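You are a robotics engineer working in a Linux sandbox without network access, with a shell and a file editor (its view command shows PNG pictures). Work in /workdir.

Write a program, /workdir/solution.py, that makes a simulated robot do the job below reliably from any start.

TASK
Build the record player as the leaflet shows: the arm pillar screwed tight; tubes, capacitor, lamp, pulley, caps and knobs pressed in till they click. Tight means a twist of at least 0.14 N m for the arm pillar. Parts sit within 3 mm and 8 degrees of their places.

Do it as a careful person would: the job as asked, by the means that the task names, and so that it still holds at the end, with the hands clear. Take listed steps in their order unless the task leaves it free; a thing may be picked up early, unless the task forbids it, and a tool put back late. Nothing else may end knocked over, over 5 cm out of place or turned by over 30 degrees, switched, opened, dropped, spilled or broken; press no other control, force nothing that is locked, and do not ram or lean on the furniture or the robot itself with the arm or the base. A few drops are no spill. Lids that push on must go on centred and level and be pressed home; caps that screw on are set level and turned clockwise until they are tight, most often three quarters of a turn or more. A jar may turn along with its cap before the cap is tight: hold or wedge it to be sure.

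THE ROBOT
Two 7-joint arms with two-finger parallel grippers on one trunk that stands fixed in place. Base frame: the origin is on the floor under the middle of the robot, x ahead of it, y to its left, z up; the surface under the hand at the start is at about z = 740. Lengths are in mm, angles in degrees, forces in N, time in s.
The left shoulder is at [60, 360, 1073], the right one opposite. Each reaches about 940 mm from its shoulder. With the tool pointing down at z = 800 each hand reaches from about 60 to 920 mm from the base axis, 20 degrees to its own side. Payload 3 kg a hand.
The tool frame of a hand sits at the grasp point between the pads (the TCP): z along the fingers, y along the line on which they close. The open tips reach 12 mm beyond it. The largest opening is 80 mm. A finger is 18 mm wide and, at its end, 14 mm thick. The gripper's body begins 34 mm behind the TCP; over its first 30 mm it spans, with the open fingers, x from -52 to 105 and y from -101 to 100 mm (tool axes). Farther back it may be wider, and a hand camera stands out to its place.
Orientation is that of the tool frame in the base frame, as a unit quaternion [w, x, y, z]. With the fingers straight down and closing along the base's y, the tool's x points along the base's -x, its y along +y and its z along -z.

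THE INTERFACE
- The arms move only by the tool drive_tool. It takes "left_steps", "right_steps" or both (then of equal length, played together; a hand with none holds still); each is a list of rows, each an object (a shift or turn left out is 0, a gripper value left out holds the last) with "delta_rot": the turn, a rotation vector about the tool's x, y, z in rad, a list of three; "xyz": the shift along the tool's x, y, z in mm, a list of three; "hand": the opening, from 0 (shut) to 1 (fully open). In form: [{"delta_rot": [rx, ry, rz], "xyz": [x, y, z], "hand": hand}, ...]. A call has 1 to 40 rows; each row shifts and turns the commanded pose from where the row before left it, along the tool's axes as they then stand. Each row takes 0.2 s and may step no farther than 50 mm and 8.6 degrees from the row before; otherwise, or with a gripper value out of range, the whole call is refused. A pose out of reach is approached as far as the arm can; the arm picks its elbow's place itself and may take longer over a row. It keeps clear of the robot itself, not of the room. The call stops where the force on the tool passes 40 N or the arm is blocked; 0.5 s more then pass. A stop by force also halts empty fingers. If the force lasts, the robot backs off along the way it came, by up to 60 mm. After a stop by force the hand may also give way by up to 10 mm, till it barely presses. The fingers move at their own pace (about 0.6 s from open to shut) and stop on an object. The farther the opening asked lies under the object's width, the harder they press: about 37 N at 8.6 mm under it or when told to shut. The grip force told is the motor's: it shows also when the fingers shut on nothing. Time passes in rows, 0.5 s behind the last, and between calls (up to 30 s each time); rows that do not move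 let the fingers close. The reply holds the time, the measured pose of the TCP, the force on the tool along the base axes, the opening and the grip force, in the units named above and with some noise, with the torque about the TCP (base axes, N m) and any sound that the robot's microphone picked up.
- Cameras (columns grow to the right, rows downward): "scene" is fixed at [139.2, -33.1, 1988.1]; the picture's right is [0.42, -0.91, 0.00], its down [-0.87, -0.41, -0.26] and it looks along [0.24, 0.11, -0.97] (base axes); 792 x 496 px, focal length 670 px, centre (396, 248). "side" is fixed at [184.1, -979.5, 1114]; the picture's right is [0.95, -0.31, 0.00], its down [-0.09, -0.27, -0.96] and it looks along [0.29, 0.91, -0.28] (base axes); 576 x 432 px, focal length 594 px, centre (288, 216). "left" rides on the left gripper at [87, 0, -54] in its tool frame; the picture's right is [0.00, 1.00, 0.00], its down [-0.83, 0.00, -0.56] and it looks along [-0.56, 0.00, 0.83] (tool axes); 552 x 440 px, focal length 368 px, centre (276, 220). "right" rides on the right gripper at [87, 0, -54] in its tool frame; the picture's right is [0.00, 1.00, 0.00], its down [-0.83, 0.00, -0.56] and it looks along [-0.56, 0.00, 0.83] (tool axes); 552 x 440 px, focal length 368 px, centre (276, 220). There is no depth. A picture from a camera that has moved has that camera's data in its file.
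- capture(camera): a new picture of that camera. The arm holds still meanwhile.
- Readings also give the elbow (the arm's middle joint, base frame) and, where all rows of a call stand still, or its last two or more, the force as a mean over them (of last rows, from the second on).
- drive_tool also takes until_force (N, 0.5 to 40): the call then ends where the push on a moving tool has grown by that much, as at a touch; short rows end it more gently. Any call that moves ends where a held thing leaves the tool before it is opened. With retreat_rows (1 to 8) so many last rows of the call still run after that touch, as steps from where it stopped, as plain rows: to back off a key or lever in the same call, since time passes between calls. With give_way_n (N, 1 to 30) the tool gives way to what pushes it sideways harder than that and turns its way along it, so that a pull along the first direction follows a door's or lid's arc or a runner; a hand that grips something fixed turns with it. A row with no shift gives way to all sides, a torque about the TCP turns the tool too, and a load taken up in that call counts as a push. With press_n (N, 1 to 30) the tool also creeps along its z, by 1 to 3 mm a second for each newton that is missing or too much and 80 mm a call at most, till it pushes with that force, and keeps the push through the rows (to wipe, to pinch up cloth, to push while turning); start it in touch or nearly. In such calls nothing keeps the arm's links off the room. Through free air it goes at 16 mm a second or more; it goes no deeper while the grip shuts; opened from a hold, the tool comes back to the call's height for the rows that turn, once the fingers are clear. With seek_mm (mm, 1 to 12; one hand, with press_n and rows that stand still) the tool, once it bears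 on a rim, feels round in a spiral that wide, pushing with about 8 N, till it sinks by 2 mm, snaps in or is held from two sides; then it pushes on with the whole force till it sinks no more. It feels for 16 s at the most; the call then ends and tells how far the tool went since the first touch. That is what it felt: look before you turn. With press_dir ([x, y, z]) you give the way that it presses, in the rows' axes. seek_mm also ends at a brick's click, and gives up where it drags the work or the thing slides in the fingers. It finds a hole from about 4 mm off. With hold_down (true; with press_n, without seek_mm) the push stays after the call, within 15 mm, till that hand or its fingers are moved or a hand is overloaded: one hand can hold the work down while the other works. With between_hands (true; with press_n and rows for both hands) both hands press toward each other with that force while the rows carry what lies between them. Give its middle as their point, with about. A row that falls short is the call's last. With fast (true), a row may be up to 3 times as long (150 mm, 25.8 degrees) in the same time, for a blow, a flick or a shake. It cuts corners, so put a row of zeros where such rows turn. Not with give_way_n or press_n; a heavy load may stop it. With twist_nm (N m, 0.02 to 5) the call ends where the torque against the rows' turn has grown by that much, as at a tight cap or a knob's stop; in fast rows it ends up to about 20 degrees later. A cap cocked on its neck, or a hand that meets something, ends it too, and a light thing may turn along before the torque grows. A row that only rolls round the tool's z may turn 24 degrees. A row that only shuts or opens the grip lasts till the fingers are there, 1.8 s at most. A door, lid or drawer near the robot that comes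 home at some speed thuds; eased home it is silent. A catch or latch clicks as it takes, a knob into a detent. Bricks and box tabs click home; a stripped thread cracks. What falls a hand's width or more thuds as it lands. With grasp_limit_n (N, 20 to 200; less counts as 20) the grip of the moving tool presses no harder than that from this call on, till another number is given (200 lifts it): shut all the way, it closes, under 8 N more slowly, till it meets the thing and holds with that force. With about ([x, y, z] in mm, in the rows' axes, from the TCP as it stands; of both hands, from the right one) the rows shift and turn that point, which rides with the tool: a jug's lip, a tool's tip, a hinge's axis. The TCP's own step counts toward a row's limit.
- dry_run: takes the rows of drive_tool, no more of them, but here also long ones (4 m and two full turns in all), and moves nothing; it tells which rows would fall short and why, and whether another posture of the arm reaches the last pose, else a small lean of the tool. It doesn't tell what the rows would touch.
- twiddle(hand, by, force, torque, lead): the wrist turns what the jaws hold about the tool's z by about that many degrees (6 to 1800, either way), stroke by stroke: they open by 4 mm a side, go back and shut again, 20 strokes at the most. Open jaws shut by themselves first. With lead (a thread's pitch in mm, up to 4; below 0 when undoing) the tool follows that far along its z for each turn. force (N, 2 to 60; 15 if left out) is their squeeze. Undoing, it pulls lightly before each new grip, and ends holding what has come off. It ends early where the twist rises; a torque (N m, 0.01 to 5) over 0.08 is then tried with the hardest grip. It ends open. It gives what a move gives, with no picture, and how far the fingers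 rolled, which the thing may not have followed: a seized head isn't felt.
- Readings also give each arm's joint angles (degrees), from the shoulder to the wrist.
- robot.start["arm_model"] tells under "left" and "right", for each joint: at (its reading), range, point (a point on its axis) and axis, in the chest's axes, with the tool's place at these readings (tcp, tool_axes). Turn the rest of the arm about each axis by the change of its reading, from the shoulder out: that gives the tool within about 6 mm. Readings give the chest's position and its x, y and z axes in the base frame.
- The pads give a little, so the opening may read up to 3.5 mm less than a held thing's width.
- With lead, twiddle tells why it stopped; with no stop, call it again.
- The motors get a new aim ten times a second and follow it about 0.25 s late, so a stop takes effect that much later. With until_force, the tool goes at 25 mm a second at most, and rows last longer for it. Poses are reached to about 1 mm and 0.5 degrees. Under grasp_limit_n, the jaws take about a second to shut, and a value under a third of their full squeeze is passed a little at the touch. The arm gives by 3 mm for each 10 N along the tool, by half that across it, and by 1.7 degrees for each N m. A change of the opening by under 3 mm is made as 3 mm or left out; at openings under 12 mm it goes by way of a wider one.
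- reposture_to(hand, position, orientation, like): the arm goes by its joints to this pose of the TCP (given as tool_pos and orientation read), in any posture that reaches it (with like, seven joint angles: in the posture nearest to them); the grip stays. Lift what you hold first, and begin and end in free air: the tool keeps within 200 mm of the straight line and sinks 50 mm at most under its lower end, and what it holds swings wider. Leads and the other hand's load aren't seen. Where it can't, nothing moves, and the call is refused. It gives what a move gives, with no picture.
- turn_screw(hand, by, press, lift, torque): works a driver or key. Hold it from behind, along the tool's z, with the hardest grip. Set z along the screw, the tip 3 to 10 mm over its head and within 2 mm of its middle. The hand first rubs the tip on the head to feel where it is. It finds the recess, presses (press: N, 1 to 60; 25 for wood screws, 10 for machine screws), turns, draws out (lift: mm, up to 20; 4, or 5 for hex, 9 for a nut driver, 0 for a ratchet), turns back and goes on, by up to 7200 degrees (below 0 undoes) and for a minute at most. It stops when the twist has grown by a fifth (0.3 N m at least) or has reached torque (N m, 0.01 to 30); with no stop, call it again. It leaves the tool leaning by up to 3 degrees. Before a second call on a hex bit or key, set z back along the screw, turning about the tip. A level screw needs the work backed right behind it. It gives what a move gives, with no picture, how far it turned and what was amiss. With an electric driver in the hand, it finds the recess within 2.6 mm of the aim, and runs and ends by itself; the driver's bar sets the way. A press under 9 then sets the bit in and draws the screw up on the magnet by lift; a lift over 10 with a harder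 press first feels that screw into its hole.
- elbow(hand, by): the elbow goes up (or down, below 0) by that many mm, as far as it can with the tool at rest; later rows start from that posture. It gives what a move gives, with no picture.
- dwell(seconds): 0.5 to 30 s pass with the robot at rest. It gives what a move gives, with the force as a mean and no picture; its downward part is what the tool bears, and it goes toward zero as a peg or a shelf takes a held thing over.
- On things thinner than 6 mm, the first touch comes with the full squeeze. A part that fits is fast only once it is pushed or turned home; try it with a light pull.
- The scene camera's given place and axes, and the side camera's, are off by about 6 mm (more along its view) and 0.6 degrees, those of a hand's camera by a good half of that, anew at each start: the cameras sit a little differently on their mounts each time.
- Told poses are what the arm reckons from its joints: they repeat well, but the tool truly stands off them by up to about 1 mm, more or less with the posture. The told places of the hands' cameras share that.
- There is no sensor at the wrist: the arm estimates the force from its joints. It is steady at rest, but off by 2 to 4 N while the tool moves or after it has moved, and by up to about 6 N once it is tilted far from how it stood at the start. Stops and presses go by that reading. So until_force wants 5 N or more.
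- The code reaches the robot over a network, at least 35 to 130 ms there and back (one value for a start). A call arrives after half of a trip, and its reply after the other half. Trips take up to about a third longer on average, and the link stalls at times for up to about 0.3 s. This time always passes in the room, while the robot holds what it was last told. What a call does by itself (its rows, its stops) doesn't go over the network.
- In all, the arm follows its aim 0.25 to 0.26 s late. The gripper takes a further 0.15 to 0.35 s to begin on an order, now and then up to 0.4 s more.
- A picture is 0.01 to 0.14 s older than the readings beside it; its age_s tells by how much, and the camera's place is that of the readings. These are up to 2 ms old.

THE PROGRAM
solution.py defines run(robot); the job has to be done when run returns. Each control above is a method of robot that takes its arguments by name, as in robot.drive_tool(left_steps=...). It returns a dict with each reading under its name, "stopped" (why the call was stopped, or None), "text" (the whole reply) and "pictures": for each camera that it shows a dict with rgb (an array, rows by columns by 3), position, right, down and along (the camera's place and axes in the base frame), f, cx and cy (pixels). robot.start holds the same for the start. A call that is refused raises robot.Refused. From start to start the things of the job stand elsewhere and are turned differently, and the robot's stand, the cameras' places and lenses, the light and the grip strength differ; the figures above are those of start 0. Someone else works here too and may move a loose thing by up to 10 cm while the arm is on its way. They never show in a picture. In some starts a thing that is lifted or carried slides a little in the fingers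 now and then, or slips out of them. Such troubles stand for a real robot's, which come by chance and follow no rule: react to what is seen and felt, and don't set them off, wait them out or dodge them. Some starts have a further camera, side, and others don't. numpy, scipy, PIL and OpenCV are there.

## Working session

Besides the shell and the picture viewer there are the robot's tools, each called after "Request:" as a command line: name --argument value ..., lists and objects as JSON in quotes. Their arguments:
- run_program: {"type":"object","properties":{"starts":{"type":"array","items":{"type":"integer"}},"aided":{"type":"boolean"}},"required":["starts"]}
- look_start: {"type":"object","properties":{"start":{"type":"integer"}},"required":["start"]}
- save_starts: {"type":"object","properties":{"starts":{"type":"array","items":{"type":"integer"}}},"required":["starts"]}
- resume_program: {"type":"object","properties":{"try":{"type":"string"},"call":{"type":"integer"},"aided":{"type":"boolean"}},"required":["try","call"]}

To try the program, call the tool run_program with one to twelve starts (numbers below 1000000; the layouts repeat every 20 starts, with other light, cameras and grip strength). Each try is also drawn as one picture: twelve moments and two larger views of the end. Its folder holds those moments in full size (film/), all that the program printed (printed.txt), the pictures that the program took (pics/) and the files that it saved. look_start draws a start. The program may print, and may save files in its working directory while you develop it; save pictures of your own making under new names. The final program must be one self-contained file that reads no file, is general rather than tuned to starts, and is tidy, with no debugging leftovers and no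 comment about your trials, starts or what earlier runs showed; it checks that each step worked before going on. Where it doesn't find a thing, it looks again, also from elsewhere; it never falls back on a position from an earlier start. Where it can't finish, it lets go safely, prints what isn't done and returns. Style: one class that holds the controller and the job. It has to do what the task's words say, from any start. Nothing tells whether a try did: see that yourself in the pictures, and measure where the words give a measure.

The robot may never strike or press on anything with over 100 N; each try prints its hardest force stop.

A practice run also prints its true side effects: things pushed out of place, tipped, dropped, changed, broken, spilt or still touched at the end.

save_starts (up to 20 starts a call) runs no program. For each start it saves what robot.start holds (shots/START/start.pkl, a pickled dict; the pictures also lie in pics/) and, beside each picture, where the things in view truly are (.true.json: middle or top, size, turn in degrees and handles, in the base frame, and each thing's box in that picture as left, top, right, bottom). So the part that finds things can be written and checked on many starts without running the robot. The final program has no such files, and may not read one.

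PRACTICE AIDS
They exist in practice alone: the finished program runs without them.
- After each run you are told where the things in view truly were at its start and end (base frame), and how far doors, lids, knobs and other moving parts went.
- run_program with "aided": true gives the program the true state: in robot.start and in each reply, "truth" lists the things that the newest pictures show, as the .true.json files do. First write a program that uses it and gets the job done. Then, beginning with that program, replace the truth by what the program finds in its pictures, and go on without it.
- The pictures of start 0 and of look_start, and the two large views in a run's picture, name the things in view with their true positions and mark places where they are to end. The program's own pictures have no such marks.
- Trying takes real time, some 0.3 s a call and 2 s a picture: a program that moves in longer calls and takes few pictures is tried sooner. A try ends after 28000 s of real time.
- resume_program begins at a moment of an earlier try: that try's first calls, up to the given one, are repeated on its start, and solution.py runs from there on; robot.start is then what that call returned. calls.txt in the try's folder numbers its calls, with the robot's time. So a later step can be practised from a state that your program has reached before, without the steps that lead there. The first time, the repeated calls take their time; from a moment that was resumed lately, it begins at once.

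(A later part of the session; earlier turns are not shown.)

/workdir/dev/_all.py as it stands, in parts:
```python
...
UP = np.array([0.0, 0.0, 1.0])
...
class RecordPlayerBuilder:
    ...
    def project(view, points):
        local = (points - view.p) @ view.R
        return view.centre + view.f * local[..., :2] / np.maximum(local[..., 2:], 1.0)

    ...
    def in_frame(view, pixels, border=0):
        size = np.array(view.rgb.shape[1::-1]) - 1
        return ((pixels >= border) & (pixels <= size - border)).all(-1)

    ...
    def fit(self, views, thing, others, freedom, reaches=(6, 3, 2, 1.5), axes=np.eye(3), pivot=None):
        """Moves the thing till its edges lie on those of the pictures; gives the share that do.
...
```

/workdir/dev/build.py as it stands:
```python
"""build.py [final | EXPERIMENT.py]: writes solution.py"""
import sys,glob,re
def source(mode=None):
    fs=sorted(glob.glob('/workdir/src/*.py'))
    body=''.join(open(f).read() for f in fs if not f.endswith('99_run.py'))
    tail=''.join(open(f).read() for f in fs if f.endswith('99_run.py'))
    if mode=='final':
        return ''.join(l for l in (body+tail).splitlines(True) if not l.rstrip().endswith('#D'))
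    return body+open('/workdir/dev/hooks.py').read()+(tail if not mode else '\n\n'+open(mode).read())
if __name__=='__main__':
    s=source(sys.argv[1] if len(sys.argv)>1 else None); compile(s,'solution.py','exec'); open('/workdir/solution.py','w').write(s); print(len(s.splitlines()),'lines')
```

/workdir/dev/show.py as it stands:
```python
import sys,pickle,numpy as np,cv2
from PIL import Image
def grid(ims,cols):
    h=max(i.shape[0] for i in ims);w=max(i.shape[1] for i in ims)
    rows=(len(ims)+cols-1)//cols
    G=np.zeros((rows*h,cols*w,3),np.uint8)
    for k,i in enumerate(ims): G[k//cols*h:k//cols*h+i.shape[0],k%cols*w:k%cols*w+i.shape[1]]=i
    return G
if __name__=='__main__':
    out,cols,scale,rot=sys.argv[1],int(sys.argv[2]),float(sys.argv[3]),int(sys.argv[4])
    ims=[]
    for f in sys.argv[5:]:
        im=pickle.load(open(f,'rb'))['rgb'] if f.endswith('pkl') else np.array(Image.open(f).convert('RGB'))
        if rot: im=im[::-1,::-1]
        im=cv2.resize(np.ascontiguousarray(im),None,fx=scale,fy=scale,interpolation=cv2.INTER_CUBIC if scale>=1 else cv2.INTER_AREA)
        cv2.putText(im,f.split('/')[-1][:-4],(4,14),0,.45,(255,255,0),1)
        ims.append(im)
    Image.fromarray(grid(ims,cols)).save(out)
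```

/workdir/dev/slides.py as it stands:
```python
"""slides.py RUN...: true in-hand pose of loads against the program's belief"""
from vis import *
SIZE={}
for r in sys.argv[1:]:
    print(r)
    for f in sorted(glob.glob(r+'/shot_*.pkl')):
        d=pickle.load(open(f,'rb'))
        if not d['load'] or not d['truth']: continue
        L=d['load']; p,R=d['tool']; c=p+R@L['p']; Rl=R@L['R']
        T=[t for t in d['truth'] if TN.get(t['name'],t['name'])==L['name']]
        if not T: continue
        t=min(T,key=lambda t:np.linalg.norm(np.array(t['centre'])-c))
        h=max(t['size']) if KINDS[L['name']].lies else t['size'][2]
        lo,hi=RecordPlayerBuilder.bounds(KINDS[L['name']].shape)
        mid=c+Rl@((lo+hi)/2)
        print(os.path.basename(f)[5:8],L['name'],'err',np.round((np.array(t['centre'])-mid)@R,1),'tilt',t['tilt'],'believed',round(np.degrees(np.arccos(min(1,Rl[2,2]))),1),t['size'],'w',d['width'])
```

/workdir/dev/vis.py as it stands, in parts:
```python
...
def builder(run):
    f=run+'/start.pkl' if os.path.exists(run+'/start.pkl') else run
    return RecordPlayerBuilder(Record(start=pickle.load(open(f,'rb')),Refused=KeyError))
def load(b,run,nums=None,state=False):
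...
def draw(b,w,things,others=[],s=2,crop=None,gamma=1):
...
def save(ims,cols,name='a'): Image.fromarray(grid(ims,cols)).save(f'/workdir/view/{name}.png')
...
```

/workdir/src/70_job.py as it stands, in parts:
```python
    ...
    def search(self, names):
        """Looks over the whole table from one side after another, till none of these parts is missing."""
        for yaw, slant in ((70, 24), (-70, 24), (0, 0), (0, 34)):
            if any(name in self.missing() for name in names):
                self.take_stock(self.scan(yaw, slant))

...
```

Request:
run_program --starts '[3,5,6,7,8,9]' --aided true

```text
start 3: the program ran to its end; ended at 2206 s after 1309 calls; force stops 0; side effects: none; picture: runs/022_start3/film.png
truly, at the start (base frame, mm): idler wheel middle [405.0, 261.0, 745.0], turned 59.0 degrees; platter bearing middle [329.0, 173.0, 750.0], turned -87.0 degrees; platter middle [637.0, 330.0, 760.0], turned 158.0 degrees; output transformer middle [366.0, -322.0, 760.0], turned -125.0 degrees; arm rest middle [316.0, -186.0, 762.0], turned -177.0 degrees; tone arm middle [502.0, -251.0, 753.0], turned 94.0 degrees; counterweight middle [542.0, -480.0, 747.0], turned 43.0 degrees; motor pulley middle [464.0, 354.0, 749.0], turned -56.0 degrees; spindle cap middle [309.0, -109.0, 748.0], turned 16.0 degrees; amplifier tube middle [301.0, 366.0, 755.0], turned -122.0 degrees; amplifier tube middle [439.0, 468.0, 755.0], turned -53.0 degrees; capacitor middle [411.0, -407.0, 756.0], turned -13.0 degrees; pilot lamp middle [406.0, -456.0, 749.0], turned -14.0 degrees; arm pillar middle [596.0, -313.0, 753.0], turned -174.0 degrees; pivot cap middle [485.0, -457.0, 748.0], turned 72.0 degrees; control knob middle [682.0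, -352.0, 749.0], turned -152.0 degrees
truly, at the end (base frame, mm): platter bearing middle [451.0, 18.0, 812.0], turned -107.0 degrees; platter middle [451.0, 18.0, 827.0], turned 107.0 degrees; output transformer middle [567.0, -78.0, 822.0], turned -90.0 degrees; arm rest middle [426.0, -172.0, 824.0], turned 90.0 degrees; tone arm middle [479.0, -171.0, 851.0], turned -90.0 degrees; counterweight middle [577.0, -172.0, 854.0], turned 93.0 degrees; motor pulley middle [472.0, -22.0, 811.0], turned -156.0 degrees; spindle cap middle [451.0, 18.0, 855.0], turned 135.0 degrees; amplifier tube middle [571.0, 90.0, 839.0], turned 120.0 degrees; amplifier tube middle [571.0, 40.0, 839.0], turned 46.0 degrees; capacitor middle [572.0, -14.0, 830.0], turned 31.0 degrees; pilot lamp middle [511.0, -110.0, 814.0], turned -48.0 degrees; arm pillar middle [537.0, -172.0, 832.0], turned -78.0 degrees; pivot cap middle [537.0, -172.0, 859.0], turned 118.0 degrees; control knob middle [419.0, -110.0, 811.0], turned -132.0 degrees; control knob middle [375.0, -110.0, 811.0], turned 88.0 degrees
bearing: reposture_to was refused: it found no way there; nothing moved
platter: the platter isn't where it was
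tone arm: the fingers met something beside the tone arm
tone arm: the fingers met something beside the tone arm
tone arm: the fingers met something beside the tone arm
All 18 parts are fitted; the arm pillar was tightened to 0.25 N m.

start 5: the program ran to its end; ended at 2368 s after 1428 calls; force stops 0; side effects: none; picture: runs/022_start5/film.png
truly, at the start (base frame, mm): idler wheel middle [578.0, 334.0, 745.0], turned 40.0 degrees; platter bearing middle [528.0, 405.0, 750.0], turned 74.0 degrees; platter middle [681.0, 511.0, 760.0], turned 112.0 degrees; output transformer middle [610.0, -351.0, 760.0], turned 52.0 degrees; arm rest middle [381.0, -7.0, 762.0], turned 97.0 degrees; tone arm middle [572.0, -107.0, 753.0], turned -86.0 degrees; counterweight middle [513.0, -195.0, 747.0], turned 14.0 degrees; motor pulley middle [373.0, 533.0, 749.0], turned -52.0 degrees; spindle cap middle [388.0, 173.0, 748.0], turned 69.0 degrees; amplifier tube middle [393.0, 286.0, 755.0], turned 68.0 degrees; amplifier tube middle [467.0, 481.0, 755.0], turned -168.0 degrees; capacitor middle [618.0, -220.0, 756.0], turned -148.0 degrees; pilot lamp middle [382.0, -84.0, 749.0], turned -48.0 degrees; arm pillar middle [495.0, -387.0, 753.0], turned 57.0 degrees; pivot cap middle [421.0, -276.0, 748.0], turned 62.0 degrees; control knob middle [690.0, -199.0, 749.0], turned 83.0 degrees
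truly, at the end (base frame, mm): platter middle [551.0, 168.0, 827.0], turned 81.0 degrees; output transformer middle [667.0, 71.0, 822.0], turned 90.0 degrees; arm rest middle [524.0, -22.0, 824.0], turned 90.0 degrees; tone arm middle [577.0, -22.0, 851.0], turned -89.0 degrees; counterweight middle [676.0, -21.0, 854.0], turned 53.0 degrees; motor pulley middle [572.0, 128.0, 811.0], turned -180.0 degrees; spindle cap middle [551.0, 168.0, 855.0], turned 160.0 degrees; amplifier tube middle [671.0, 190.0, 839.0], turned 40.0 degrees; amplifier tube middle [671.0, 240.0, 839.0], turned 36.0 degrees; capacitor middle [671.0, 137.0, 830.0], turned -60.0 degrees; pilot lamp middle [611.0, 40.0, 814.0], turned -136.0 degrees; arm pillar middle [637.0, -22.0, 832.0], turned -40.0 degrees; pivot cap middle [637.0, -22.0, 859.0], turned 164.0 degrees; control knob middle [519.0, 40.0, 811.0], turned 83.0 degrees; control knob middle [475.0, 40.0, 811.0], turned -159.0 degrees; speed knob middle [565.0, 40.0, 811.0], turned -131.0 degrees
tube: the fingers didn't close on the tube
tube: the fingers didn't close on the tube
lamp: the lamp stands on the rim of its seat
pivot cap: the pivot cap stands on the rim of its seat
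All 18 parts are fitted; the arm pillar was tightened to 0.25 N m.

start 6: the program ran to its end; ended at 2077 s after 1227 calls; force stops 0; side effects: none; picture: runs/022_start6/film.png
truly, at the start (base frame, mm): idler wheel middle [432.0, 309.0, 745.0], turned 166.0 degrees; platter bearing middle [321.0, 301.0, 750.0], turned -179.0 degrees; platter middle [589.0, 502.0, 760.0], turned 83.0 degrees; output transformer middle [529.0, -371.0, 760.0], turned 81.0 degrees; arm rest middle [725.0, -159.0, 762.0], turned -70.0 degrees; tone arm middle [435.0, -206.0, 753.0], turned -92.0 degrees; counterweight middle [522.0, -436.0, 747.0], turned 158.0 degrees; motor pulley middle [559.0, 297.0, 749.0], turned 11.0 degrees; spindle cap middle [561.0, 356.0, 748.0], turned 52.0 degrees; amplifier tube middle [418.0, 515.0, 755.0], turned 136.0 degrees; amplifier tube middle [337.0, 160.0, 755.0], turned 176.0 degrees; capacitor middle [698.0, -255.0, 756.0], turned -165.0 degrees; pilot lamp middle [363.0, -346.0, 749.0], turned 89.0 degrees; arm pillar middle [778.0, -224.0, 753.0], turned 60.0 degrees; pivot cap middle [365.0, -78.0, 748.0], turned -114.0 degrees; control knob middle [362.0, 13.0, 749.0], turned -151.0 degrees
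truly, at the end (base frame, mm): idler wheel middle [501.0, 57.0, 811.0], turned 76.0 degrees; platter middle [501.0, 118.0, 827.0], turned 41.0 degrees; output transformer middle [617.0, 22.0, 822.0], turned 90.0 degrees; arm rest middle [476.0, -72.0, 824.0], turned 90.0 degrees; tone arm middle [528.0, -71.0, 851.0], turned -90.0 degrees; counterweight middle [627.0, -71.0, 854.0], turned -153.0 degrees; spindle cap middle [501.0, 118.0, 855.0], turned 12.0 degrees; amplifier tube middle [621.0, 140.0, 839.0], turned 50.0 degrees; amplifier tube middle [621.0, 190.0, 839.0], turned 140.0 degrees; capacitor middle [621.0, 86.0, 830.0], turned -60.0 degrees; pilot lamp middle [561.0, -10.0, 814.0], turned -47.0 degrees; arm pillar middle [587.0, -72.0, 832.0], turned -57.0 degrees; pivot cap middle [587.0, -72.0, 859.0], turned 27.0 degrees; control knob middle [425.0, -10.0, 811.0], turned 79.0 degrees; control knob middle [469.0, -10.0, 811.0], turned -143.0 degrees; speed knob middle [515.0, -10.0, 811.0], turned -120.0 degrees
lamp: the lamp stands on the rim of its seat
All 18 parts are fitted; the arm pillar was tightened to 0.25 N m.

start 7: the program ran to its end; ended at 2809 s after 1726 calls; force stops 0; side effects: none; picture: runs/022_start7/film.png
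truly, at the start (base frame, mm): idler wheel middle [295.0, 194.0, 745.0], turned -179.0 degrees; platter bearing middle [285.0, 245.0, 750.0], turned -25.0 degrees; platter middle [548.0, 283.0, 760.0], turned -93.0 degrees; output transformer middle [281.0, -92.0, 760.0], turned 11.0 degrees; arm rest middle [567.0, -371.0, 762.0], turned 47.0 degrees; tone arm middle [500.0, -213.0, 753.0], turned -97.0 degrees; counterweight middle [477.0, -503.0, 747.0], turned 46.0 degrees; motor pulley middle [310.0, 139.0, 749.0], turned -36.0 degrees; spindle cap middle [421.0, 422.0, 748.0], turned -50.0 degrees; amplifier tube middle [378.0, 237.0, 755.0], turned 153.0 degrees; amplifier tube middle [256.0, 318.0, 755.0], turned 12.0 degrees; capacitor middle [406.0, -438.0, 756.0], turned 43.0 degrees; pilot lamp middle [484.0, -415.0, 749.0], turned -73.0 degrees; arm pillar middle [429.0, -306.0, 753.0], turned -157.0 degrees; pivot cap middle [632.0, -288.0, 748.0], turned 148.0 degrees; control knob middle [270.0, -1.0, 749.0], turned 84.0 degrees
truly, at the end (base frame, mm): idler wheel middle [451.0, 8.0, 811.0], turned 141.0 degrees; platter bearing middle [451.0, 68.0, 813.0], turned -31.0 degrees; platter middle [451.0, 68.0, 827.0], turned -124.0 degrees; output transformer middle [431.0, -73.0, 824.0], turned -65.0 degrees; arm rest middle [567.0, -371.0, 762.0], turned 47.0 degrees; tone arm middle [500.0, -213.0, 753.0], turned -97.0 degrees; counterweight middle [477.0, -503.0, 747.0], turned 46.0 degrees; motor pulley middle [472.0, 28.0, 811.0], turned 176.0 degrees; spindle cap middle [451.0, 68.0, 855.0], turned -110.0 degrees; amplifier tube middle [571.0, 140.0, 839.0], turned 130.0 degrees; amplifier tube middle [571.0, 90.0, 839.0], turned 40.0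 degrees; capacitor middle [572.0, 36.0, 830.0], turned 5.0 degrees; pilot lamp middle [511.0, -60.0, 814.0], turned -28.0 degrees; arm pillar middle [429.0, -306.0, 753.0], turned -157.0 degrees; pivot cap middle [632.0, -288.0, 748.0], turned 148.0 degrees; control knob middle [270.0, -1.0, 749.0], turned 84.0 degrees
capacitor: the capacitor slipped out of the fingers
transformer: the transformer slipped out of the fingers
transformer: the transformer isn't to be found
transformer: the transformer isn't to be found
transformer: there is no way to take the transformer
transformer: the transformer isn't to be found
Not done: the transformer isn't to be found; not fitted: transformer, speed knob, control knob, control knob, arm pillar, arm rest, tone arm, counterweight, pivot cap

start 8: the program ran to its end; ended at 1958 s after 1180 calls; force stops 0; side effects: none; picture: runs/022_start8/film.png
truly, at the start (base frame, mm): idler wheel middle [410.0, 283.0, 745.0], turned -57.0 degrees; platter bearing middle [458.0, 514.0, 750.0], turned 75.0 degrees; platter middle [677.0, 297.0, 760.0], turned -86.0 degrees; output transformer middle [676.0, -425.0, 760.0], turned -103.0 degrees; arm rest middle [547.0, -285.0, 762.0], turned -67.0 degrees; tone arm middle [542.0, -218.0, 753.0], turned -98.0 degrees; counterweight middle [535.0, -336.0, 747.0], turned -175.0 degrees; motor pulley middle [431.0, 424.0, 749.0], turned 174.0 degrees; spindle cap middle [487.0, 314.0, 748.0], turned -167.0 degrees; amplifier tube middle [346.0, 408.0, 754.0], turned -97.0 degrees; amplifier tube middle [546.0, 320.0, 755.0], turned -94.0 degrees; capacitor middle [839.0, -424.0, 756.0], turned 109.0 degrees; pilot lamp middle [490.0, -513.0, 749.0], turned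 -67.0 degrees; arm pillar middle [701.0, -221.0, 753.0], turned -89.0 degrees; pivot cap middle [498.0, -445.0, 748.0], turned -174.0 degrees; control knob middle [401.0, 44.0, 749.0], turned -20.0 degrees
truly, at the end (base frame, mm): idler wheel middle [551.0, 7.0, 811.0], turned -117.0 degrees; platter bearing middle [551.0, 68.0, 812.0], turned 17.0 degrees; platter middle [551.0, 68.0, 827.0], turned -105.0 degrees; output transformer middle [667.0, -29.0, 822.0], turned -90.0 degrees; arm rest middle [525.0, -123.0, 824.0], turned 90.0 degrees; tone arm middle [577.0, -122.0, 851.0], turned -90.0 degrees; counterweight middle [676.0, -122.0, 854.0], turned -126.0 degrees; motor pulley middle [572.0, 28.0, 811.0], turned 44.0 degrees; spindle cap middle [551.0, 68.0, 855.0], turned 73.0 degrees; amplifier tube middle [671.0, 140.0, 839.0], turned 125.0 degrees; amplifier tube middle [671.0, 90.0, 839.0], turned 80.0 degrees; capacitor middle [670.0, 36.0, 831.0], turned -94.0 degrees; pilot lamp middle [611.0, -60.0, 814.0], turned -47.0 degrees; arm pillar middle [637.0, -122.0, 832.0], turned -27.0 degrees; pivot cap middle [637.0, -122.0, 859.0], turned -126.0 degrees; control knob middle [475.0, -60.0, 811.0], turned -140.0 degrees
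All 18 parts are fitted; the arm pillar was tightened to 0.25 N m.

start 9: the program ran to its end; ended at 2063 s after 1263 calls; force stops 0; side effects: none; picture: runs/022_start9/film.png
truly, at the start (base frame, mm): idler wheel middle [564.0, 187.0, 745.0], turned -140.0 degrees; platter bearing middle [586.0, 317.0, 750.0], turned 22.0 degrees; platter middle [801.0, 296.0, 760.0], turned -172.0 degrees; output transformer middle [727.0, -379.0, 760.0], turned 138.0 degrees; arm rest middle [460.0, -351.0, 762.0], turned 139.0 degrees; tone arm middle [782.0, -293.0, 753.0], turned -91.0 degrees; counterweight middle [629.0, -271.0, 747.0], turned 155.0 degrees; motor pulley middle [576.0, 398.0, 749.0], turned -173.0 degrees; spindle cap middle [485.0, 271.0, 748.0], turned -44.0 degrees; amplifier tube middle [491.0, 104.0, 755.0], turned 139.0 degrees; amplifier tube middle [652.0, 408.0, 755.0], turned -125.0 degrees; capacitor middle [803.0, -428.0, 756.0], turned -86.0 degrees; pilot lamp middle [623.0, -362.0, 749.0], turned -15.0 degrees; arm pillar middle [864.0, -492.0, 753.0], turned 141.0 degrees; pivot cap middle [500.0, -174.0, 748.0], turned -125.0 degrees; control knob middle [527.0, -299.0, 749.0], turned 61.0 degrees
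truly, at the end (base frame, mm): idler wheel middle [651.0, -43.0, 811.0], turned 120.0 degrees; platter bearing middle [651.0, 18.0, 812.0], turned 102.0 degrees; platter middle [651.0, 18.0, 827.0], turned 179.0 degrees; output transformer middle [768.0, -78.0, 822.0], turned -90.0 degrees; arm rest middle [460.0, -351.0, 762.0], turned 139.0 degrees; tone arm middle [782.0, -293.0, 753.0], turned -91.0 degrees; counterweight middle [629.0, -271.0, 747.0], turned 155.0 degrees; motor pulley middle [672.0, -22.0, 811.0], turned 87.0 degrees; spindle cap middle [651.0, 18.0, 855.0], turned -64.0 degrees; amplifier tube middle [771.0, 90.0, 839.0], turned 151.0 degrees; amplifier tube middle [771.0, 40.0, 839.0], turned 79.0 degrees; capacitor middle [771.0, -16.0, 831.0], turned -92.0 degrees; pilot lamp middle [711.0, -110.0, 814.0], turned -132.0 degrees; arm pillar middle [737.0, -172.0, 836.0], turned -89.0 degrees; pivot cap middle [500.0, -174.0, 748.0], turned -125.0 degrees; control knob middle [575.0, -110.0, 811.0], turned 73.0 degrees
arm pillar: the arm pillar isn't on its seat
arm pillar: there is no way to take the arm pillar
arm pillar: there is no way to take the arm pillar
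arm pillar: there is no way to take the arm pillar
arm pillar: there is no way to take the arm pillar
Not done: there is no way to take the arm pillar; not fitted: arm pillar, arm rest, tone arm, counterweight, pivot cap
```

```bash
cd /workdir; f(){ grep -v " carry \|stock\|at grasp" runs/022_start$1/log.txt | grep -B$3 -A$4 -m$5 "TROUBLE $2" | sed 's/head pan.*//' | cut -c1-150; echo; }; f 3 bearing 2 2 1; f 3 tone 4 1 3; f 5 tube 4 3 2; f 5 lamp 8 3 1; f 5 pivot 8 2 1; f 6 lamp 8 2 1
```

```text
[34 125 163s] found arm pillar [ 625.3 -311.5  753.2] [-1.  0.  0.] 0.51
[34 125 163s] PLAN bearing right 2.3 pitch 45.0 [ 0.  0. 17.] 21.8 [8. 8.] seat
[34 125 163s] TROUBLE bearing reposture_to was refused: it found no way there; nothing moved
[36 131 200s] PLAN bearing right 2.33 pitch 45.0 [ 0.  0. 17.] 21.8 [8. 8.] seat
[37 135 218s] recheck bearing 0.58 0.78 [-0.2 -0.4  0.1] 0.0 1

[125 1019 1725s] inspect arm rest 0.24 0.75 h 0.61 aside 0.29 askew 0.54 [24.1 24.1 21.7 12.4]
[125 1019 1725s] PLAN tone arm right 16.32 pitch 30.0 [ 0. 40. 21.] 6 [8. 8.] relay
[126 1026 1765s] recheck tone arm 0.66 0.88 [-0.3 -0.4 -0.3] 0.09 1
[127 1029 1772s] recheck tone arm 0.47 0.67 [ 0.  -0.1 -0.1] -0.03 1
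[127 1040 1785s] TROUBLE tone arm the fingers met something beside the tone arm
[129 1049 1798s] PLAN tone arm right 16.47 pitch -15.0 [ 0. 40. 20.] 6 [8. 8.] relay
[130 1055 1814s] recheck tone arm 0.78 0.88 [ 0.4 -0.5  0.1] 0.1 1
[131 1058 1820s] recheck tone arm 0.51 0.62 [0.2 0.4 0. ] 0.02 1
[131 1069 1834s] TROUBLE tone arm the fingers met something beside the tone arm
[133 1079 1847s] PLAN tone arm right 17.23 pitch 45.0 [ 0. 40. 21.] 6 [8. 8.] relay
[134 1083 1860s] recheck tone arm 0.72 0.86 [-0.2  0.1 -0.3] -0.05 1
[135 1086 1867s] recheck tone arm 0.61 0.71 [-0.   0.1  0.1] 0.03 1
[135 1089 1874s] TROUBLE tone arm the fingers met something beside the tone arm
[137 1099 1886s] PLAN tone arm right 17.35 pitch -30.0 [ 0. 40. 21.] 6 [8. 8.] relay

[68 508 782s] PLAN tube left 7.79 pitch 80.0 [ 7.  0. 36.] 26.6 [4.5 8. ] seat
[69 514 800s] recheck tube 0.63 0.71 [-1.1  0.1 -0.5] 0.51 1
[70 517 806s] recheck tube 0.66 0.76 [ 0.6  0.2 -0.1] 0.05 1
[70 530 821s] grip 29.1 26.6 [-0.5 -0.7  0. ]
[70 531 822s] TROUBLE tube the fingers didn't close on the tube
[72 540 833s] found tube [503.2 485.5 757.3] [-1.   0.  -0.1] 0.7
[72 540 833s] PLAN tube left 8.32 pitch 80.0 [ 7.  0. 36.] 26.6 [4.5 8. ] seat
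[73 545 850s] recheck tube 0.63 0.7 [ 0.4 -0.5 -0.2] -0.64 1
[74 548 857s] recheck tube 0.61 0.71 [ 0.8  0.2 -0.2] -0.67 1
[74 561 872s] grip 29.1 26.6 [ 0.1  1.6 -0.3]
[74 562 873s] TROUBLE tube the fingers didn't close on the tube
[76 570 884s] found tube [503.  486.1 757.3] [-1.   0.  -0.1] 0.67
[76 570 884s] PLAN tube left 14.21 pitch -90.0 [-2.5  0.  36. ] 26.6 [6. 8.] relay
[77 575 920s] recheck tube 0.6 0.71 [ 0.5 -0.8 -0.4] -1.73 1

[87 707 1157s] recheck lamp 0.58 0.77 [ 0.1 -0.2 -0. ] 0.03 1
[87 716 1169s] grip 16.2 18 [-1.7 -0.2  0.1]
[87 716 1169s]    way 6 37 24.74 [ 59.9  71.8  78.7 126.7 174.7 183.8 170.2 162.6 166.5 148.8]
[88 729 1193s] seat 0.82 [-0.3 -0.  -0. ]
[88 738 1203s]     down 3.0 False [ 0.8 -0.2  4.9] F [-2.2  1.3  5.4] w 16.4 
[88 739 1204s]     down 3.0 False [ 0.8 -0.2  4.9] F [-2.   2.2  9.6] w 16.4 
[88 740 1211s]    ! drive_tool stopped in row 1 (left hand): it sank and bears again, or is held from two sides; the commanded pose is now the measure
[88 740 1211s]     press 12 [-1.4  1.2  5.1] F [-0.6 -0.4  0.9] w 16.4 the left tool went since the first touch: [-2.0, 1.5, -0.1] 
[88 740 1211s] TROUBLE lamp the lamp stands on the rim of its seat
[88 742 1214s]    way 5 38 26.41 [168.7 172.6 165.7 191.7 188.2 181.7 141.2  99.3  87.8  63.8]
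[88 752 1236s] put down [575.3 380.3 749. ] 0.0
[90 762 1248s] PLAN lamp left 11.92 pitch 55.0 [ 7.   0.  18.6] 18 [8. 8.] seat

[145 1317 2202s] recheck pivot cap 0.7 0.94 [ 0.1  0.5 -0.1] 0.0 1
[146 1320 2209s] recheck pivot cap 0.71 0.93 [0.  0.  0.3] 0.0 1
[146 1333 2224s] grip 21.2 21.3 [-0.8 -0.3 -1.1]
[146 1333 2224s]    way 5 30 12.1 [ 33.2  33.2  33.2  33.2  73.1 105.1 138.5 154.9]
[147 1340 2236s] seat 0.89 [-0.2  0.   0.2]
[147 1349 2247s]     down 5.7 True [-0.3 -0.2 12.1] F [-1.6  2.1  0. ] w 20.2 
[147 1350 2254s]    ! drive_tool stopped in row 1 (left hand): it sank and bears again, or is held from two sides; the commanded pose is now the measu
[147 1350 2254s]     press 12 [-1.1 -0.6 12. ] F [-1.   1.7  1.7] w 20.2 the left tool went since the first touch: [-1.1, -0.2, 0.1] 
[147 1350 2254s] TROUBLE pivot cap the pivot cap stands on the rim of its seat
[147 1352 2257s]    way 5 23 13.28 [221.6 185.6 137.6  89.6  69.9  34.9]
[147 1355 2266s] put down [ 594.9 -179.7  740. ] 12.5

[74 533 883s] recheck lamp 0.6 0.67 [-0.   0.  -0.1] 0.6 1
[74 546 898s] grip 16.6 18 [-2.1  0.1  0.7]
[74 546 898s]    way 7 42 22.46 [ 36.   37.8  66.5  77.7 111.1 136.1 143.1 142.6 124.6 122.2 105.1]
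[75 556 916s] seat 0.72 [-0.2 -0.3  0.1]
[75 565 927s]     down 3.0 False [ 0.6 -0.5  4.6] F [-1.3 -1.8  5.7] w 16.6
[75 566 928s]     down 3.0 False [ 0.9 -0.4  4.6] F [-0.1 -3.6 10.1] w 16.6
[75 567 935s]    ! drive_tool stopped in row 1 (right hand): it sank and bears again, or is held from two sides; the commanded pose is now the measure
[75 567 935s]     press 12 [-0.8  1.1  4.7] F [ 0.  -1.2  1.4] w 16.6 the right tool went since the first touch: [-1.5, 1.7, 0.0]
[75 567 935s] TROUBLE lamp the lamp stands on the rim of its seat
[75 569 938s]    way 4 31 19.2 [168.3 139.8 138.2 136.2 128.4 122.4  92.   81.8]
[75 574 954s] put down [525.  330.6 749.1] 0.0
```

```bash
cd /workdir && f(){ grep -v " carry \|at grasp" runs/022_start$1/log.txt | grep -B$3 -A$4 -m$5 "TROUBLE $2" | sed 's/head pan.*//' | cut -c1-170; echo; }; f 9 "arm pillar" 8 5 1; f 7 transformer 4 0 1; grep "found transf\|refuted" runs/022_start7/log.txt | cut -c1-150; grep -h " carry " runs/022_start*/log.txt | python -c "
import sys,re,numpy as np
v=[(max(abs(float(x)) for x in re.findall(r'carry \d+ \[(.*)\]',l)[0].split()),float(l.split()[-1])) for l in sys.stdin]; v=np.array(v); print(len(v),np.percentile(v,[50,90,99,100],axis=0).T)"
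```

```text
[105 884 1409s]    way 4 35 11.46 [ 34.9  38.5  41.5  43.9  45.5  46.1  57.  103.1 118.1]
[106 895 1426s] seat 0.84 [-0.1  0.3  0.1]
[106 904 1437s]     down 8.3 False [ 0.1 -0.3  8.5] F [-4.8  0.3  1.6] w 25.9
[106 905 1438s]     down 5.0 False [-0.2  0.2  4.1] F [-3.4  0.  -0.2] w 25.9
[106 906 1440s]     down -2.0 True [-0.2  0.2  4.1] F [-4.1  1.   2.1] w 25.9
[106 907 1443s]     press 12 [-0.2  0.3  4.1] F [-7.8 -0.1 11.4] w 25.9
[106 908 1444s]     after [-0.2  0.3  4.1] F [-2.8  1.7  6.2] w 25.9
[109 922 1461s] inspect arm pillar 0.26 0.46 h 3.93 aside 0.47 askew 1.46 [25.6 25.6 25.6 17.  13.5 11.9]
[109 922 1461s] TROUBLE arm pillar the arm pillar isn't on its seat
[111 930 1472s] stock 2 missing ['arm pillar']
[133 1006 1566s] refuted counterweight [846.3 372.4 739.8] 0.07 0.12
[133 1006 1566s] found counterweight [ 628.5 -270.6  739.8] [0. 0. 1.] 0.57
[133 1006 1566s] stock 22 missing ['arm pillar']
[155 1081 1686s] found arm pillar [1014.3  143.7  753.1] [-1.  0.  0.] 0.37

[88 659 1098s] recheck transformer 0.61 0.77 [0.4 0.2 0. ] 0.28 1
[88 672 1114s] grip 34.0 34 [-1.3  0.   2.6]
[88 672 1114s]    way 7 27 21.3 [ 64.1 105.7 116.7 117.  123.1 125.1 123.6]
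[88 678 1124s]    ! drive_tool stopped in row 7 (left hand): the held thing left the tool; the commanded pose is now the measured one []
[88 678 1124s] TROUBLE transformer the transformer slipped out of the fingers

[34 122 157s] found transformer [280.9 -92.1 740.1] [0. 0. 1.] 0.69
[312 1419 2281s] found transformer [897.7 -33.5 760. ] [-1.  0.  0.] 0.34
358 [[ 9.15   19.23   28.6    31.1   ]
 [ 0.78    1.333   1.7858  2.4   ]]
```

```bash
cd /workdir && python dev/slides.py runs/022_start{3,5,6,7,8,9} | python -c "
import sys,re
last=None
for l in sys.stdin:
    m=re.search(r'err \[(.*?)\] tilt (\S+) believed (\S+)',l)
    if not m: print(l.strip()); continue
    e=[float(x) for x in m.group(1).split()]; nm=l[4:l.index(' err')]
    if (nm=='lamp' or max(map(abs,e))>2.9 or abs(float(m.group(2))-float(m.group(3)))>2.5) and nm!='tone arm' and nm!=last and max(map(abs,e))<30: print(l.strip()[:100])
    last=nm
"; cat > dev/t.py <<'EOF'
from vis import *
ims=[]
r='runs/022_start7'; b=builder(r)
for w in load(b,r,[89,90],True):
    t=[t for t in w.d['truth'] if 'transf' in t['name']][0]; print(t)
    c=b.project(w,np.array(t['centre'])); ims.append(cv2.resize(cv2.getRectSubPix(w.rgb,(160,160),tuple(map(float,c))),None,fx=2.5,fy=2.5,interpolation=cv2.INTER_CUBIC).clip(0,255).astype('u1'))
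r='runs/022_start9'; b=builder(r)
for w in load(b,r,[108,109],True):
    p=[t for t in b.loose if t.name=='arm pillar'][0]; p.p=p.p+4*UP
    ims.append(draw(b,w,[p],[b.deck],3,400))
save(ims,4)
EOF
python dev/t.py; cat dev/inspecttest.py
```

```text
runs/022_start3
085 lamp err [-1.1 -0.5 -0.3] tilt 1 believed 0.2 [18.0, 18.0, 24.0] w 16.4
113 arm pillar err [-3.   0.8  1. ] tilt 1 believed 0.3 [27.0, 27.0, 60.0] w 25.4
runs/022_start5
088 lamp err [-0.3  0.1 -0.2] tilt 1 believed 0.4 [18.0, 18.0, 24.0] w 16.4
147 pivot cap err [-1.7 -0.4 10.7] tilt 1 believed 0.4 [22.0, 22.0, 17.0] w 20.2
runs/022_start6
075 lamp err [-0.6  0.5  0.2] tilt 0 believed 0.3 [18.0, 18.0, 24.0] w 16.6
runs/022_start7
082 lamp err [-0.   0.  -0.7] tilt 0 believed 0.0 [18.0, 18.0, 24.0] w 16.5
runs/022_start8
077 lamp err [0.2 0.1 0.4] tilt 1 believed 0.2 [18.0, 18.0, 24.0] w 16.4
runs/022_start9
078 lamp err [-0.5 -0.6 -1.7] tilt 0 believed 0.2 [18.0, 18.0, 24.0] w 16.5
{'name': 'output transformer', 'centre': [431.0, -73.0, 824.0], 'size': [40.0, 34.0, 40.0], 'yaw': -65.0, 'tilt': 99, 'foot_top_z': [796.0, 852.0]}
{'name': 'output transformer', 'centre': [431.0, -73.0, 824.0], 'size': [40.0, 34.0, 40.0], 'yaw': -65.0, 'tilt': 99, 'foot_top_z': [796.0, 852.0]}
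from vis import *
S={}
for r in sys.argv[1:]:
    b=builder(r); b.log=lambda *a: None
    F=sorted(glob.glob(r+'/shot_*look_twice.pkl')); N=[int(os.path.basename(f).split('_')[1]) for f in F]
    done=set()
    for n in N:
        if n+1 not in N or n in done: continue
        done.add(n+1)
        W=load(b,r,[n,n+1],True); k=W[0].d['built']
        if k in done and k>15: continue
        if k>15: done.add(k)
        parts=b.loose; b.loose=parts[:len(parts)-k]; b.built=[]
        for st in STEPS[:k]: b.built.append(b.seat(st))
        b.look_twice=lambda *a: [copy(w) for w in W]
        for j,st in enumerate(STEPS):
            if st.clicks and st.name!='lamp' or st.on!='chassis' and k<16 or j<k-1 and st.name in('bearing','idler wheel'): continue
            seat=b.built[j] if j<k else b.seat(st)
            if not all(b.in_frame(w,b.project(w,b.middle(seat)),60) and np.linalg.norm(w.p-b.middle(seat))<260 for w in W): continue
            if j>k and st.name in('bearing','idler wheel'): continue
            s=b.inspect(seat)
            if not s.share: continue
            S.setdefault((st.name,j<k),[]).append((s.sure,s.share,s.height,s.aside,s.askew,n,int(r.split('start')[1])))
for key in sorted(S):
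    v=np.array(S[key]); print(key,len(v),'sure',np.percentile(v[:,0],[0,50,100]),'share',np.percentile(v[:,1],[0,50,100]),*(['h',np.percentile(v[:,2],[0,50,100]),'aside',v[:,3].max().round(1),'askew',v[:,4].max().round(1),'worst',v[v[:,1].argmin(),5:]] if key[1] else []))
```

View /workdir/view/a.png

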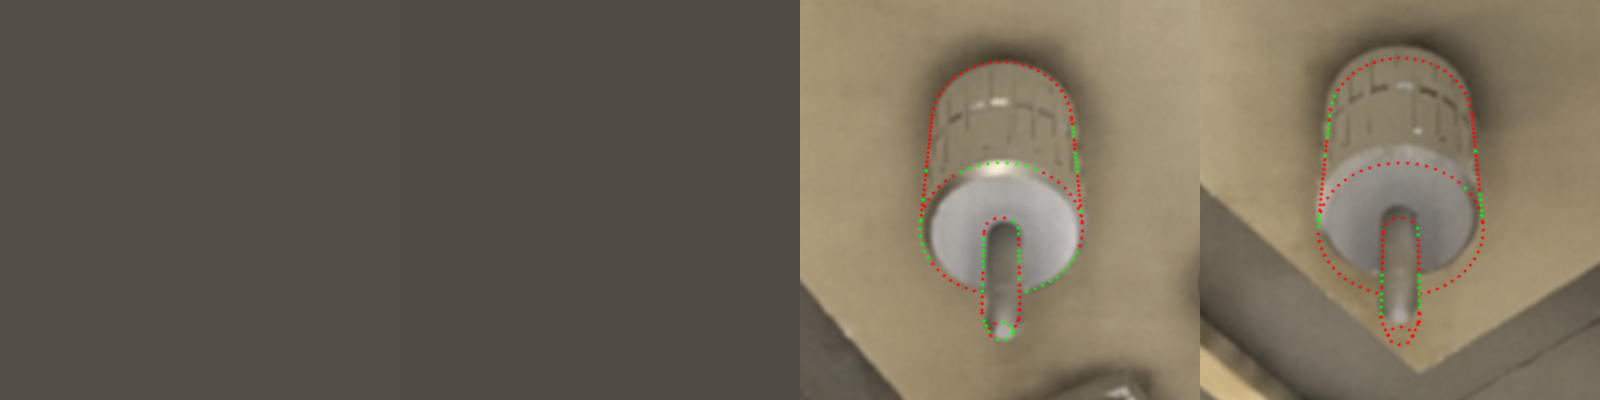

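```bash
cd /workdir && ls runs/022_start7 | sed -n '/shot_088/,/shot_093/p' | tr '\n' ' '; cat > dev/t.py <<'EOF'
from vis import *
ims=[]
r='runs/022_start7'; b=builder(r); P=np.array([431,-73,824.])
W=load(b,r,range(89,113),True)
for w in W[:2]: print(w.n,w.p,w.p+w.R[:,2]*(740-w.p[2])/w.R[2,2])
S=[w for w in W if b.in_frame(w,b.project(w,P),30)]; print([w.n for w in S])
for w in S[:4]:
    c=b.project(w,P); ims.append(cv2.resize(cv2.getRectSubPix(w.rgb,(160,160),tuple(map(float,c))),None,fx=2.5,fy=2.5,interpolation=cv2.INTER_CUBIC).clip(0,255).astype('u1'))
save(ims,4)
r='runs/022_start9'; b=builder(r)
for w in load(b,r,[106,107,108,109],True):
    d=copy(b.deck); print(w.n,w.tag,w.arm.side,np.degrees(w.d['q']).round(),b.fit([w],d,[t for t in b.loose],(1,1,1,0,0,0),(4,3,2)),d.p-b.deck.p,end=' ')
    d=copy(b.deck); print(b.fit([w],d,[t for t in b.loose],(3,3,3,0,0,0),(10,6,4,3,2)),d.p-b.deck.p)
EOF
python dev/t.py
```

```text
shot_088_recheck_pick.pkl shot_089_look_at_scan.pkl shot_090_look_at_scan.pkl shot_091_look_at_scan.pkl shot_092_look_at_scan.pkl shot_093_look_at_scan.pkl 89 [586.3  390.65 995.66] [644.48 491.28 740.  ]
90 [454.05 376.25 994.94] [474.38 490.47 740.  ]
[107, 108]
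106 insert_install right [ 1. 50.  0. 87. 77. 75. 44.] 0.8417904081241732 [-0.1   0.25  0.16] 0.8400204301810372 [-0.1   0.26  0.16]
107 insert_install right [ 1. 54.  1. 86. 77. 74. 43.] 0.7977399328069261 [-0.03  0.46  0.22] 0.7976617956584915 [-0.03  0.47  0.22]
108 look_at_look_twice right [ 14.  32.   0.  94.  -0.  54. -45.] 0.7532788290806697 [ 0.06 -0.23  0.03] 0.752214012908775 [ 0.06 -0.23  0.04]
109 look_at_look_twice right [18. 34. -1. 91.  0. 55. 57.] 0.8535716636097703 [-0.43  0.28  0.5 ] 0.8556986162395592 [-0.44  0.29  0.51]
```

View /workdir/view/a.png

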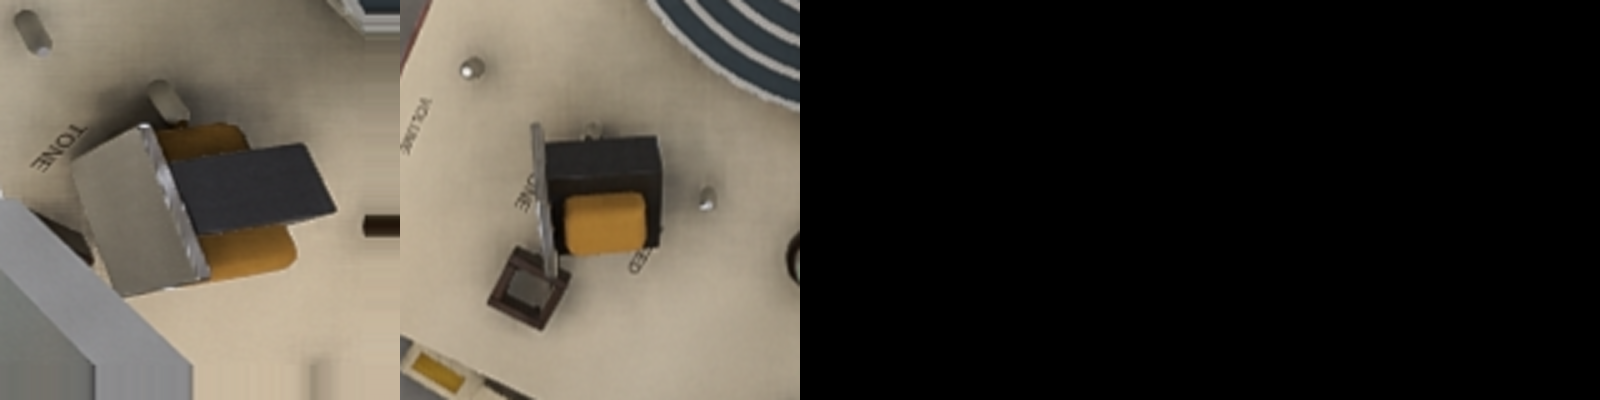

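```bash
cd /workdir && for r in runs/02[12]_start*; do awk '/PLAN lamp.*seat/{p=1; l=$0; next} /PLAN/{p=0} p&&/ down |press|inspect|top/{ if(l){print FILENAME, l; l=""}; print}' $r/log.txt | sed 's/head pan.*//; s/the .* tool went.*//; s/runs.//; s/.log.txt//; s/\[[0-9]* [0-9]* [0-9]*s\]//' | grep -v "press 18\|press 24\|press 30" | cut -c1-100 | awk '/PLAN/{print; n=0; next} n++<3'; done; grep "found counterw" runs/022_start9/log.txt | head -2; grep -h "^\[3[0-9] .*found" runs/02[12]_start*/log.txt | awk '{s=$NF; n=$5; if(!(n in m)||s<m[n])m[n]=s} END{for(k in m)printf "%s %s; ",k,m[k]}'
```

```text
021_start0  PLAN lamp left 11.7 pitch -40.0 [-7.   0.  19.6] 18 [8. 8.] seat
     down 3.0 False [-0.4  0.2  3.5] F [1.  0.2 3.1] w 16.3
 inspect lamp 0.48 0.86 h 1.3 aside 0.32 askew 0.36 [47.9 47.8 47.6]
 top [0.7 0.2 0.6]
021_start1  PLAN lamp right 11.57 pitch -40.0 [-8.5  0.  16.6] 18 [8. 8.] seat
     down 3.0 False [0.3 0.  4.1] F [2.3 1.3 3.3] w 16.4
     down 3.0 False [0.3 0.1 4.1] F [1.6 2.6 6.1] w 16.4
 inspect lamp 0.45 0.89 h 1.76 aside 0.11 askew 0.35 [45.1 45.1 44.8]
021_start2  PLAN lamp right 11.84 pitch -40.0 [-8.5  0.  16.6] 18 [8. 8.] seat
     down 3.0 False [0.3 0.3 3.9] F [1.1 2.4 1.8] w 16.7
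     down 3.0 False [0.  0.1 3.9] F [0.1 1.9 3. ] w 16.7
 inspect lamp 0.46 0.94 h 1.46 aside 0.4 askew 0.17 [46.  46.  46.1]
021_start3  PLAN lamp right 11.41 pitch -40.0 [-8.5  0.  16.6] 18 [8. 8.] seat
     down 3.0 False [0.4 0.2 3.5] F [3.2 0.7 0.1] w 16.4
 inspect lamp 0.41 0.82 h 1.2 aside 0.36 askew 0.31 [41.2 41.  40.8]
 top [ 0.3 -0.6  0.9]
021_start4  PLAN lamp left 13.64 pitch 55.0 [ 7.   0.  18.6] 18 [8. 8.] seat
     down 3.0 False [0.1 0.2 3.3] F [ 2.4 -1.3 -1.9] w 16.6
 inspect lamp 0.46 0.88 h 1.73 aside 0.5 askew 0.44 [45.5 45.6 45.5]
 top [ 0.4 -0.2  0.7]
022_start3  PLAN lamp right 11.64 pitch -40.0 [-8.5  0.  16.6] 18 [8. 8.] seat
     down 3.0 False [-0.2  0.3  4.1] F [0.3 1.  2.3] w 16.4
     down 3.0 True [-0.1 -0.8  3.4] F [-0.5  1.3  1.3] w 16.4
 inspect lamp 0.43 0.86 h 1.38 aside 0.43 askew 0.2 [43.2 43.2 43.1]
022_start5  PLAN lamp left 11.19 pitch -40.0 [-8.5  0.  16.6] 18 [8. 8.] seat
     down 3.0 False [ 0.8 -0.2  4.9] F [-2.2  1.3  5.4] w 16.4 
     down 3.0 False [ 0.8 -0.2  4.9] F [-2.   2.2  9.6] w 16.4 
    ! drive_tool stopped in row 1 (left hand): it sank and bears again, or is held from two sides; t
022_start5  PLAN lamp left 11.92 pitch 55.0 [ 7.   0.  18.6] 18 [8. 8.] seat
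     down 3.0 False [-0.4  0.3  3.8] F [-1.6  0.4 -1.4] w 16.4 
     down 3.0 False [0.3 0.1 2.5] F [-2.9 -0.2 -1.2] w 16.4 
 inspect lamp 0.52 0.93 h 1.61 aside 0.43 askew 0.29 [51.5 51.6 51.6]
022_start6  PLAN lamp right 11.79 pitch -40.0 [-8.5  0.  16.6] 18 [8. 8.] seat
     down 3.0 False [ 0.6 -0.5  4.6] F [-1.3 -1.8  5.7] w 16.6
     down 3.0 False [ 0.9 -0.4  4.6] F [-0.1 -3.6 10.1] w 16.6
    ! drive_tool stopped in row 1 (right hand): it sank and bears again, or is held from two sides; 
022_start6  PLAN lamp right 12.22 pitch -40.0 [-8.5  0.  16.6] 18 [8. 8.] seat
     down 3.0 False [ 0.4 -0.5  4. ] F [-1.5  2.2  2. ] w 16.4
     down 3.0 False [ 0.4 -0.5  4. ] F [-2.2  1.8  3.9] w 16.4
 inspect lamp 0.4 0.79 h 1.4 aside 0.53 askew 1.1 [39.8 39.9 39.8]
022_start7  PLAN lamp right 12.05 pitch 55.0 [ 7.   0.  18.6] 18 [8. 8.] seat
     down 3.0 False [-0.1 -0.2  2.4] F [ 1.  -1.2  1.5] w 16.5
 inspect lamp 0.44 0.89 h 1.89 aside 0.42 askew 0.21 [44.2 44.1 44.1]
 top [ 0.3 -0.4  0.1]
022_start8  PLAN lamp right 12.14 pitch 55.0 [ 7.   0.  18.6] 18 [8. 8.] seat
     down 3.0 False [ 0.2 -0.4  3.9] F [0.4 3.4 2.4] w 16.4
     down 3.0 False [ 0.3 -0.4  2.6] F [0.4 3.  3. ] w 16.4
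 inspect lamp 0.46 0.88 h 1.2 aside 0.18 askew 0.73 [46.3 46.1 45.9]
022_start9  PLAN lamp right 11.38 pitch -40.0 [-8.5  0.  16.6] 18 [8. 8.] seat
     down 3.0 False [-0.4  0.1  4. ] F [-4.6  1.5  4.2] w 16.5
     down 3.0 False [ 0.  -1.   3.3] F [-5.5  0.7  5.5] w 16.5
 inspect lamp 0.43 0.83 h 1.32 aside 0.24 askew 0.26 [43.5 43.3 43.1]
[34 126 161s] found counterweight [846.3 372.4 739.8] [0. 0. 1.] 0.44
[133 1006 1566s] found counterweight [ 628.5 -270.6  739.8] [0. 0. 1.] 0.57
counterweight 0.44; spindle 0.51; idler 0.65; platter 0.7; capacitor 0.47; tone 0.67; speed 0.53; transformer 0.58; pulley 0.49; arm 0.45; tube 0.38; bearing 0.5; control 0.72; pivot 0.53; lamp 0.52; 
```

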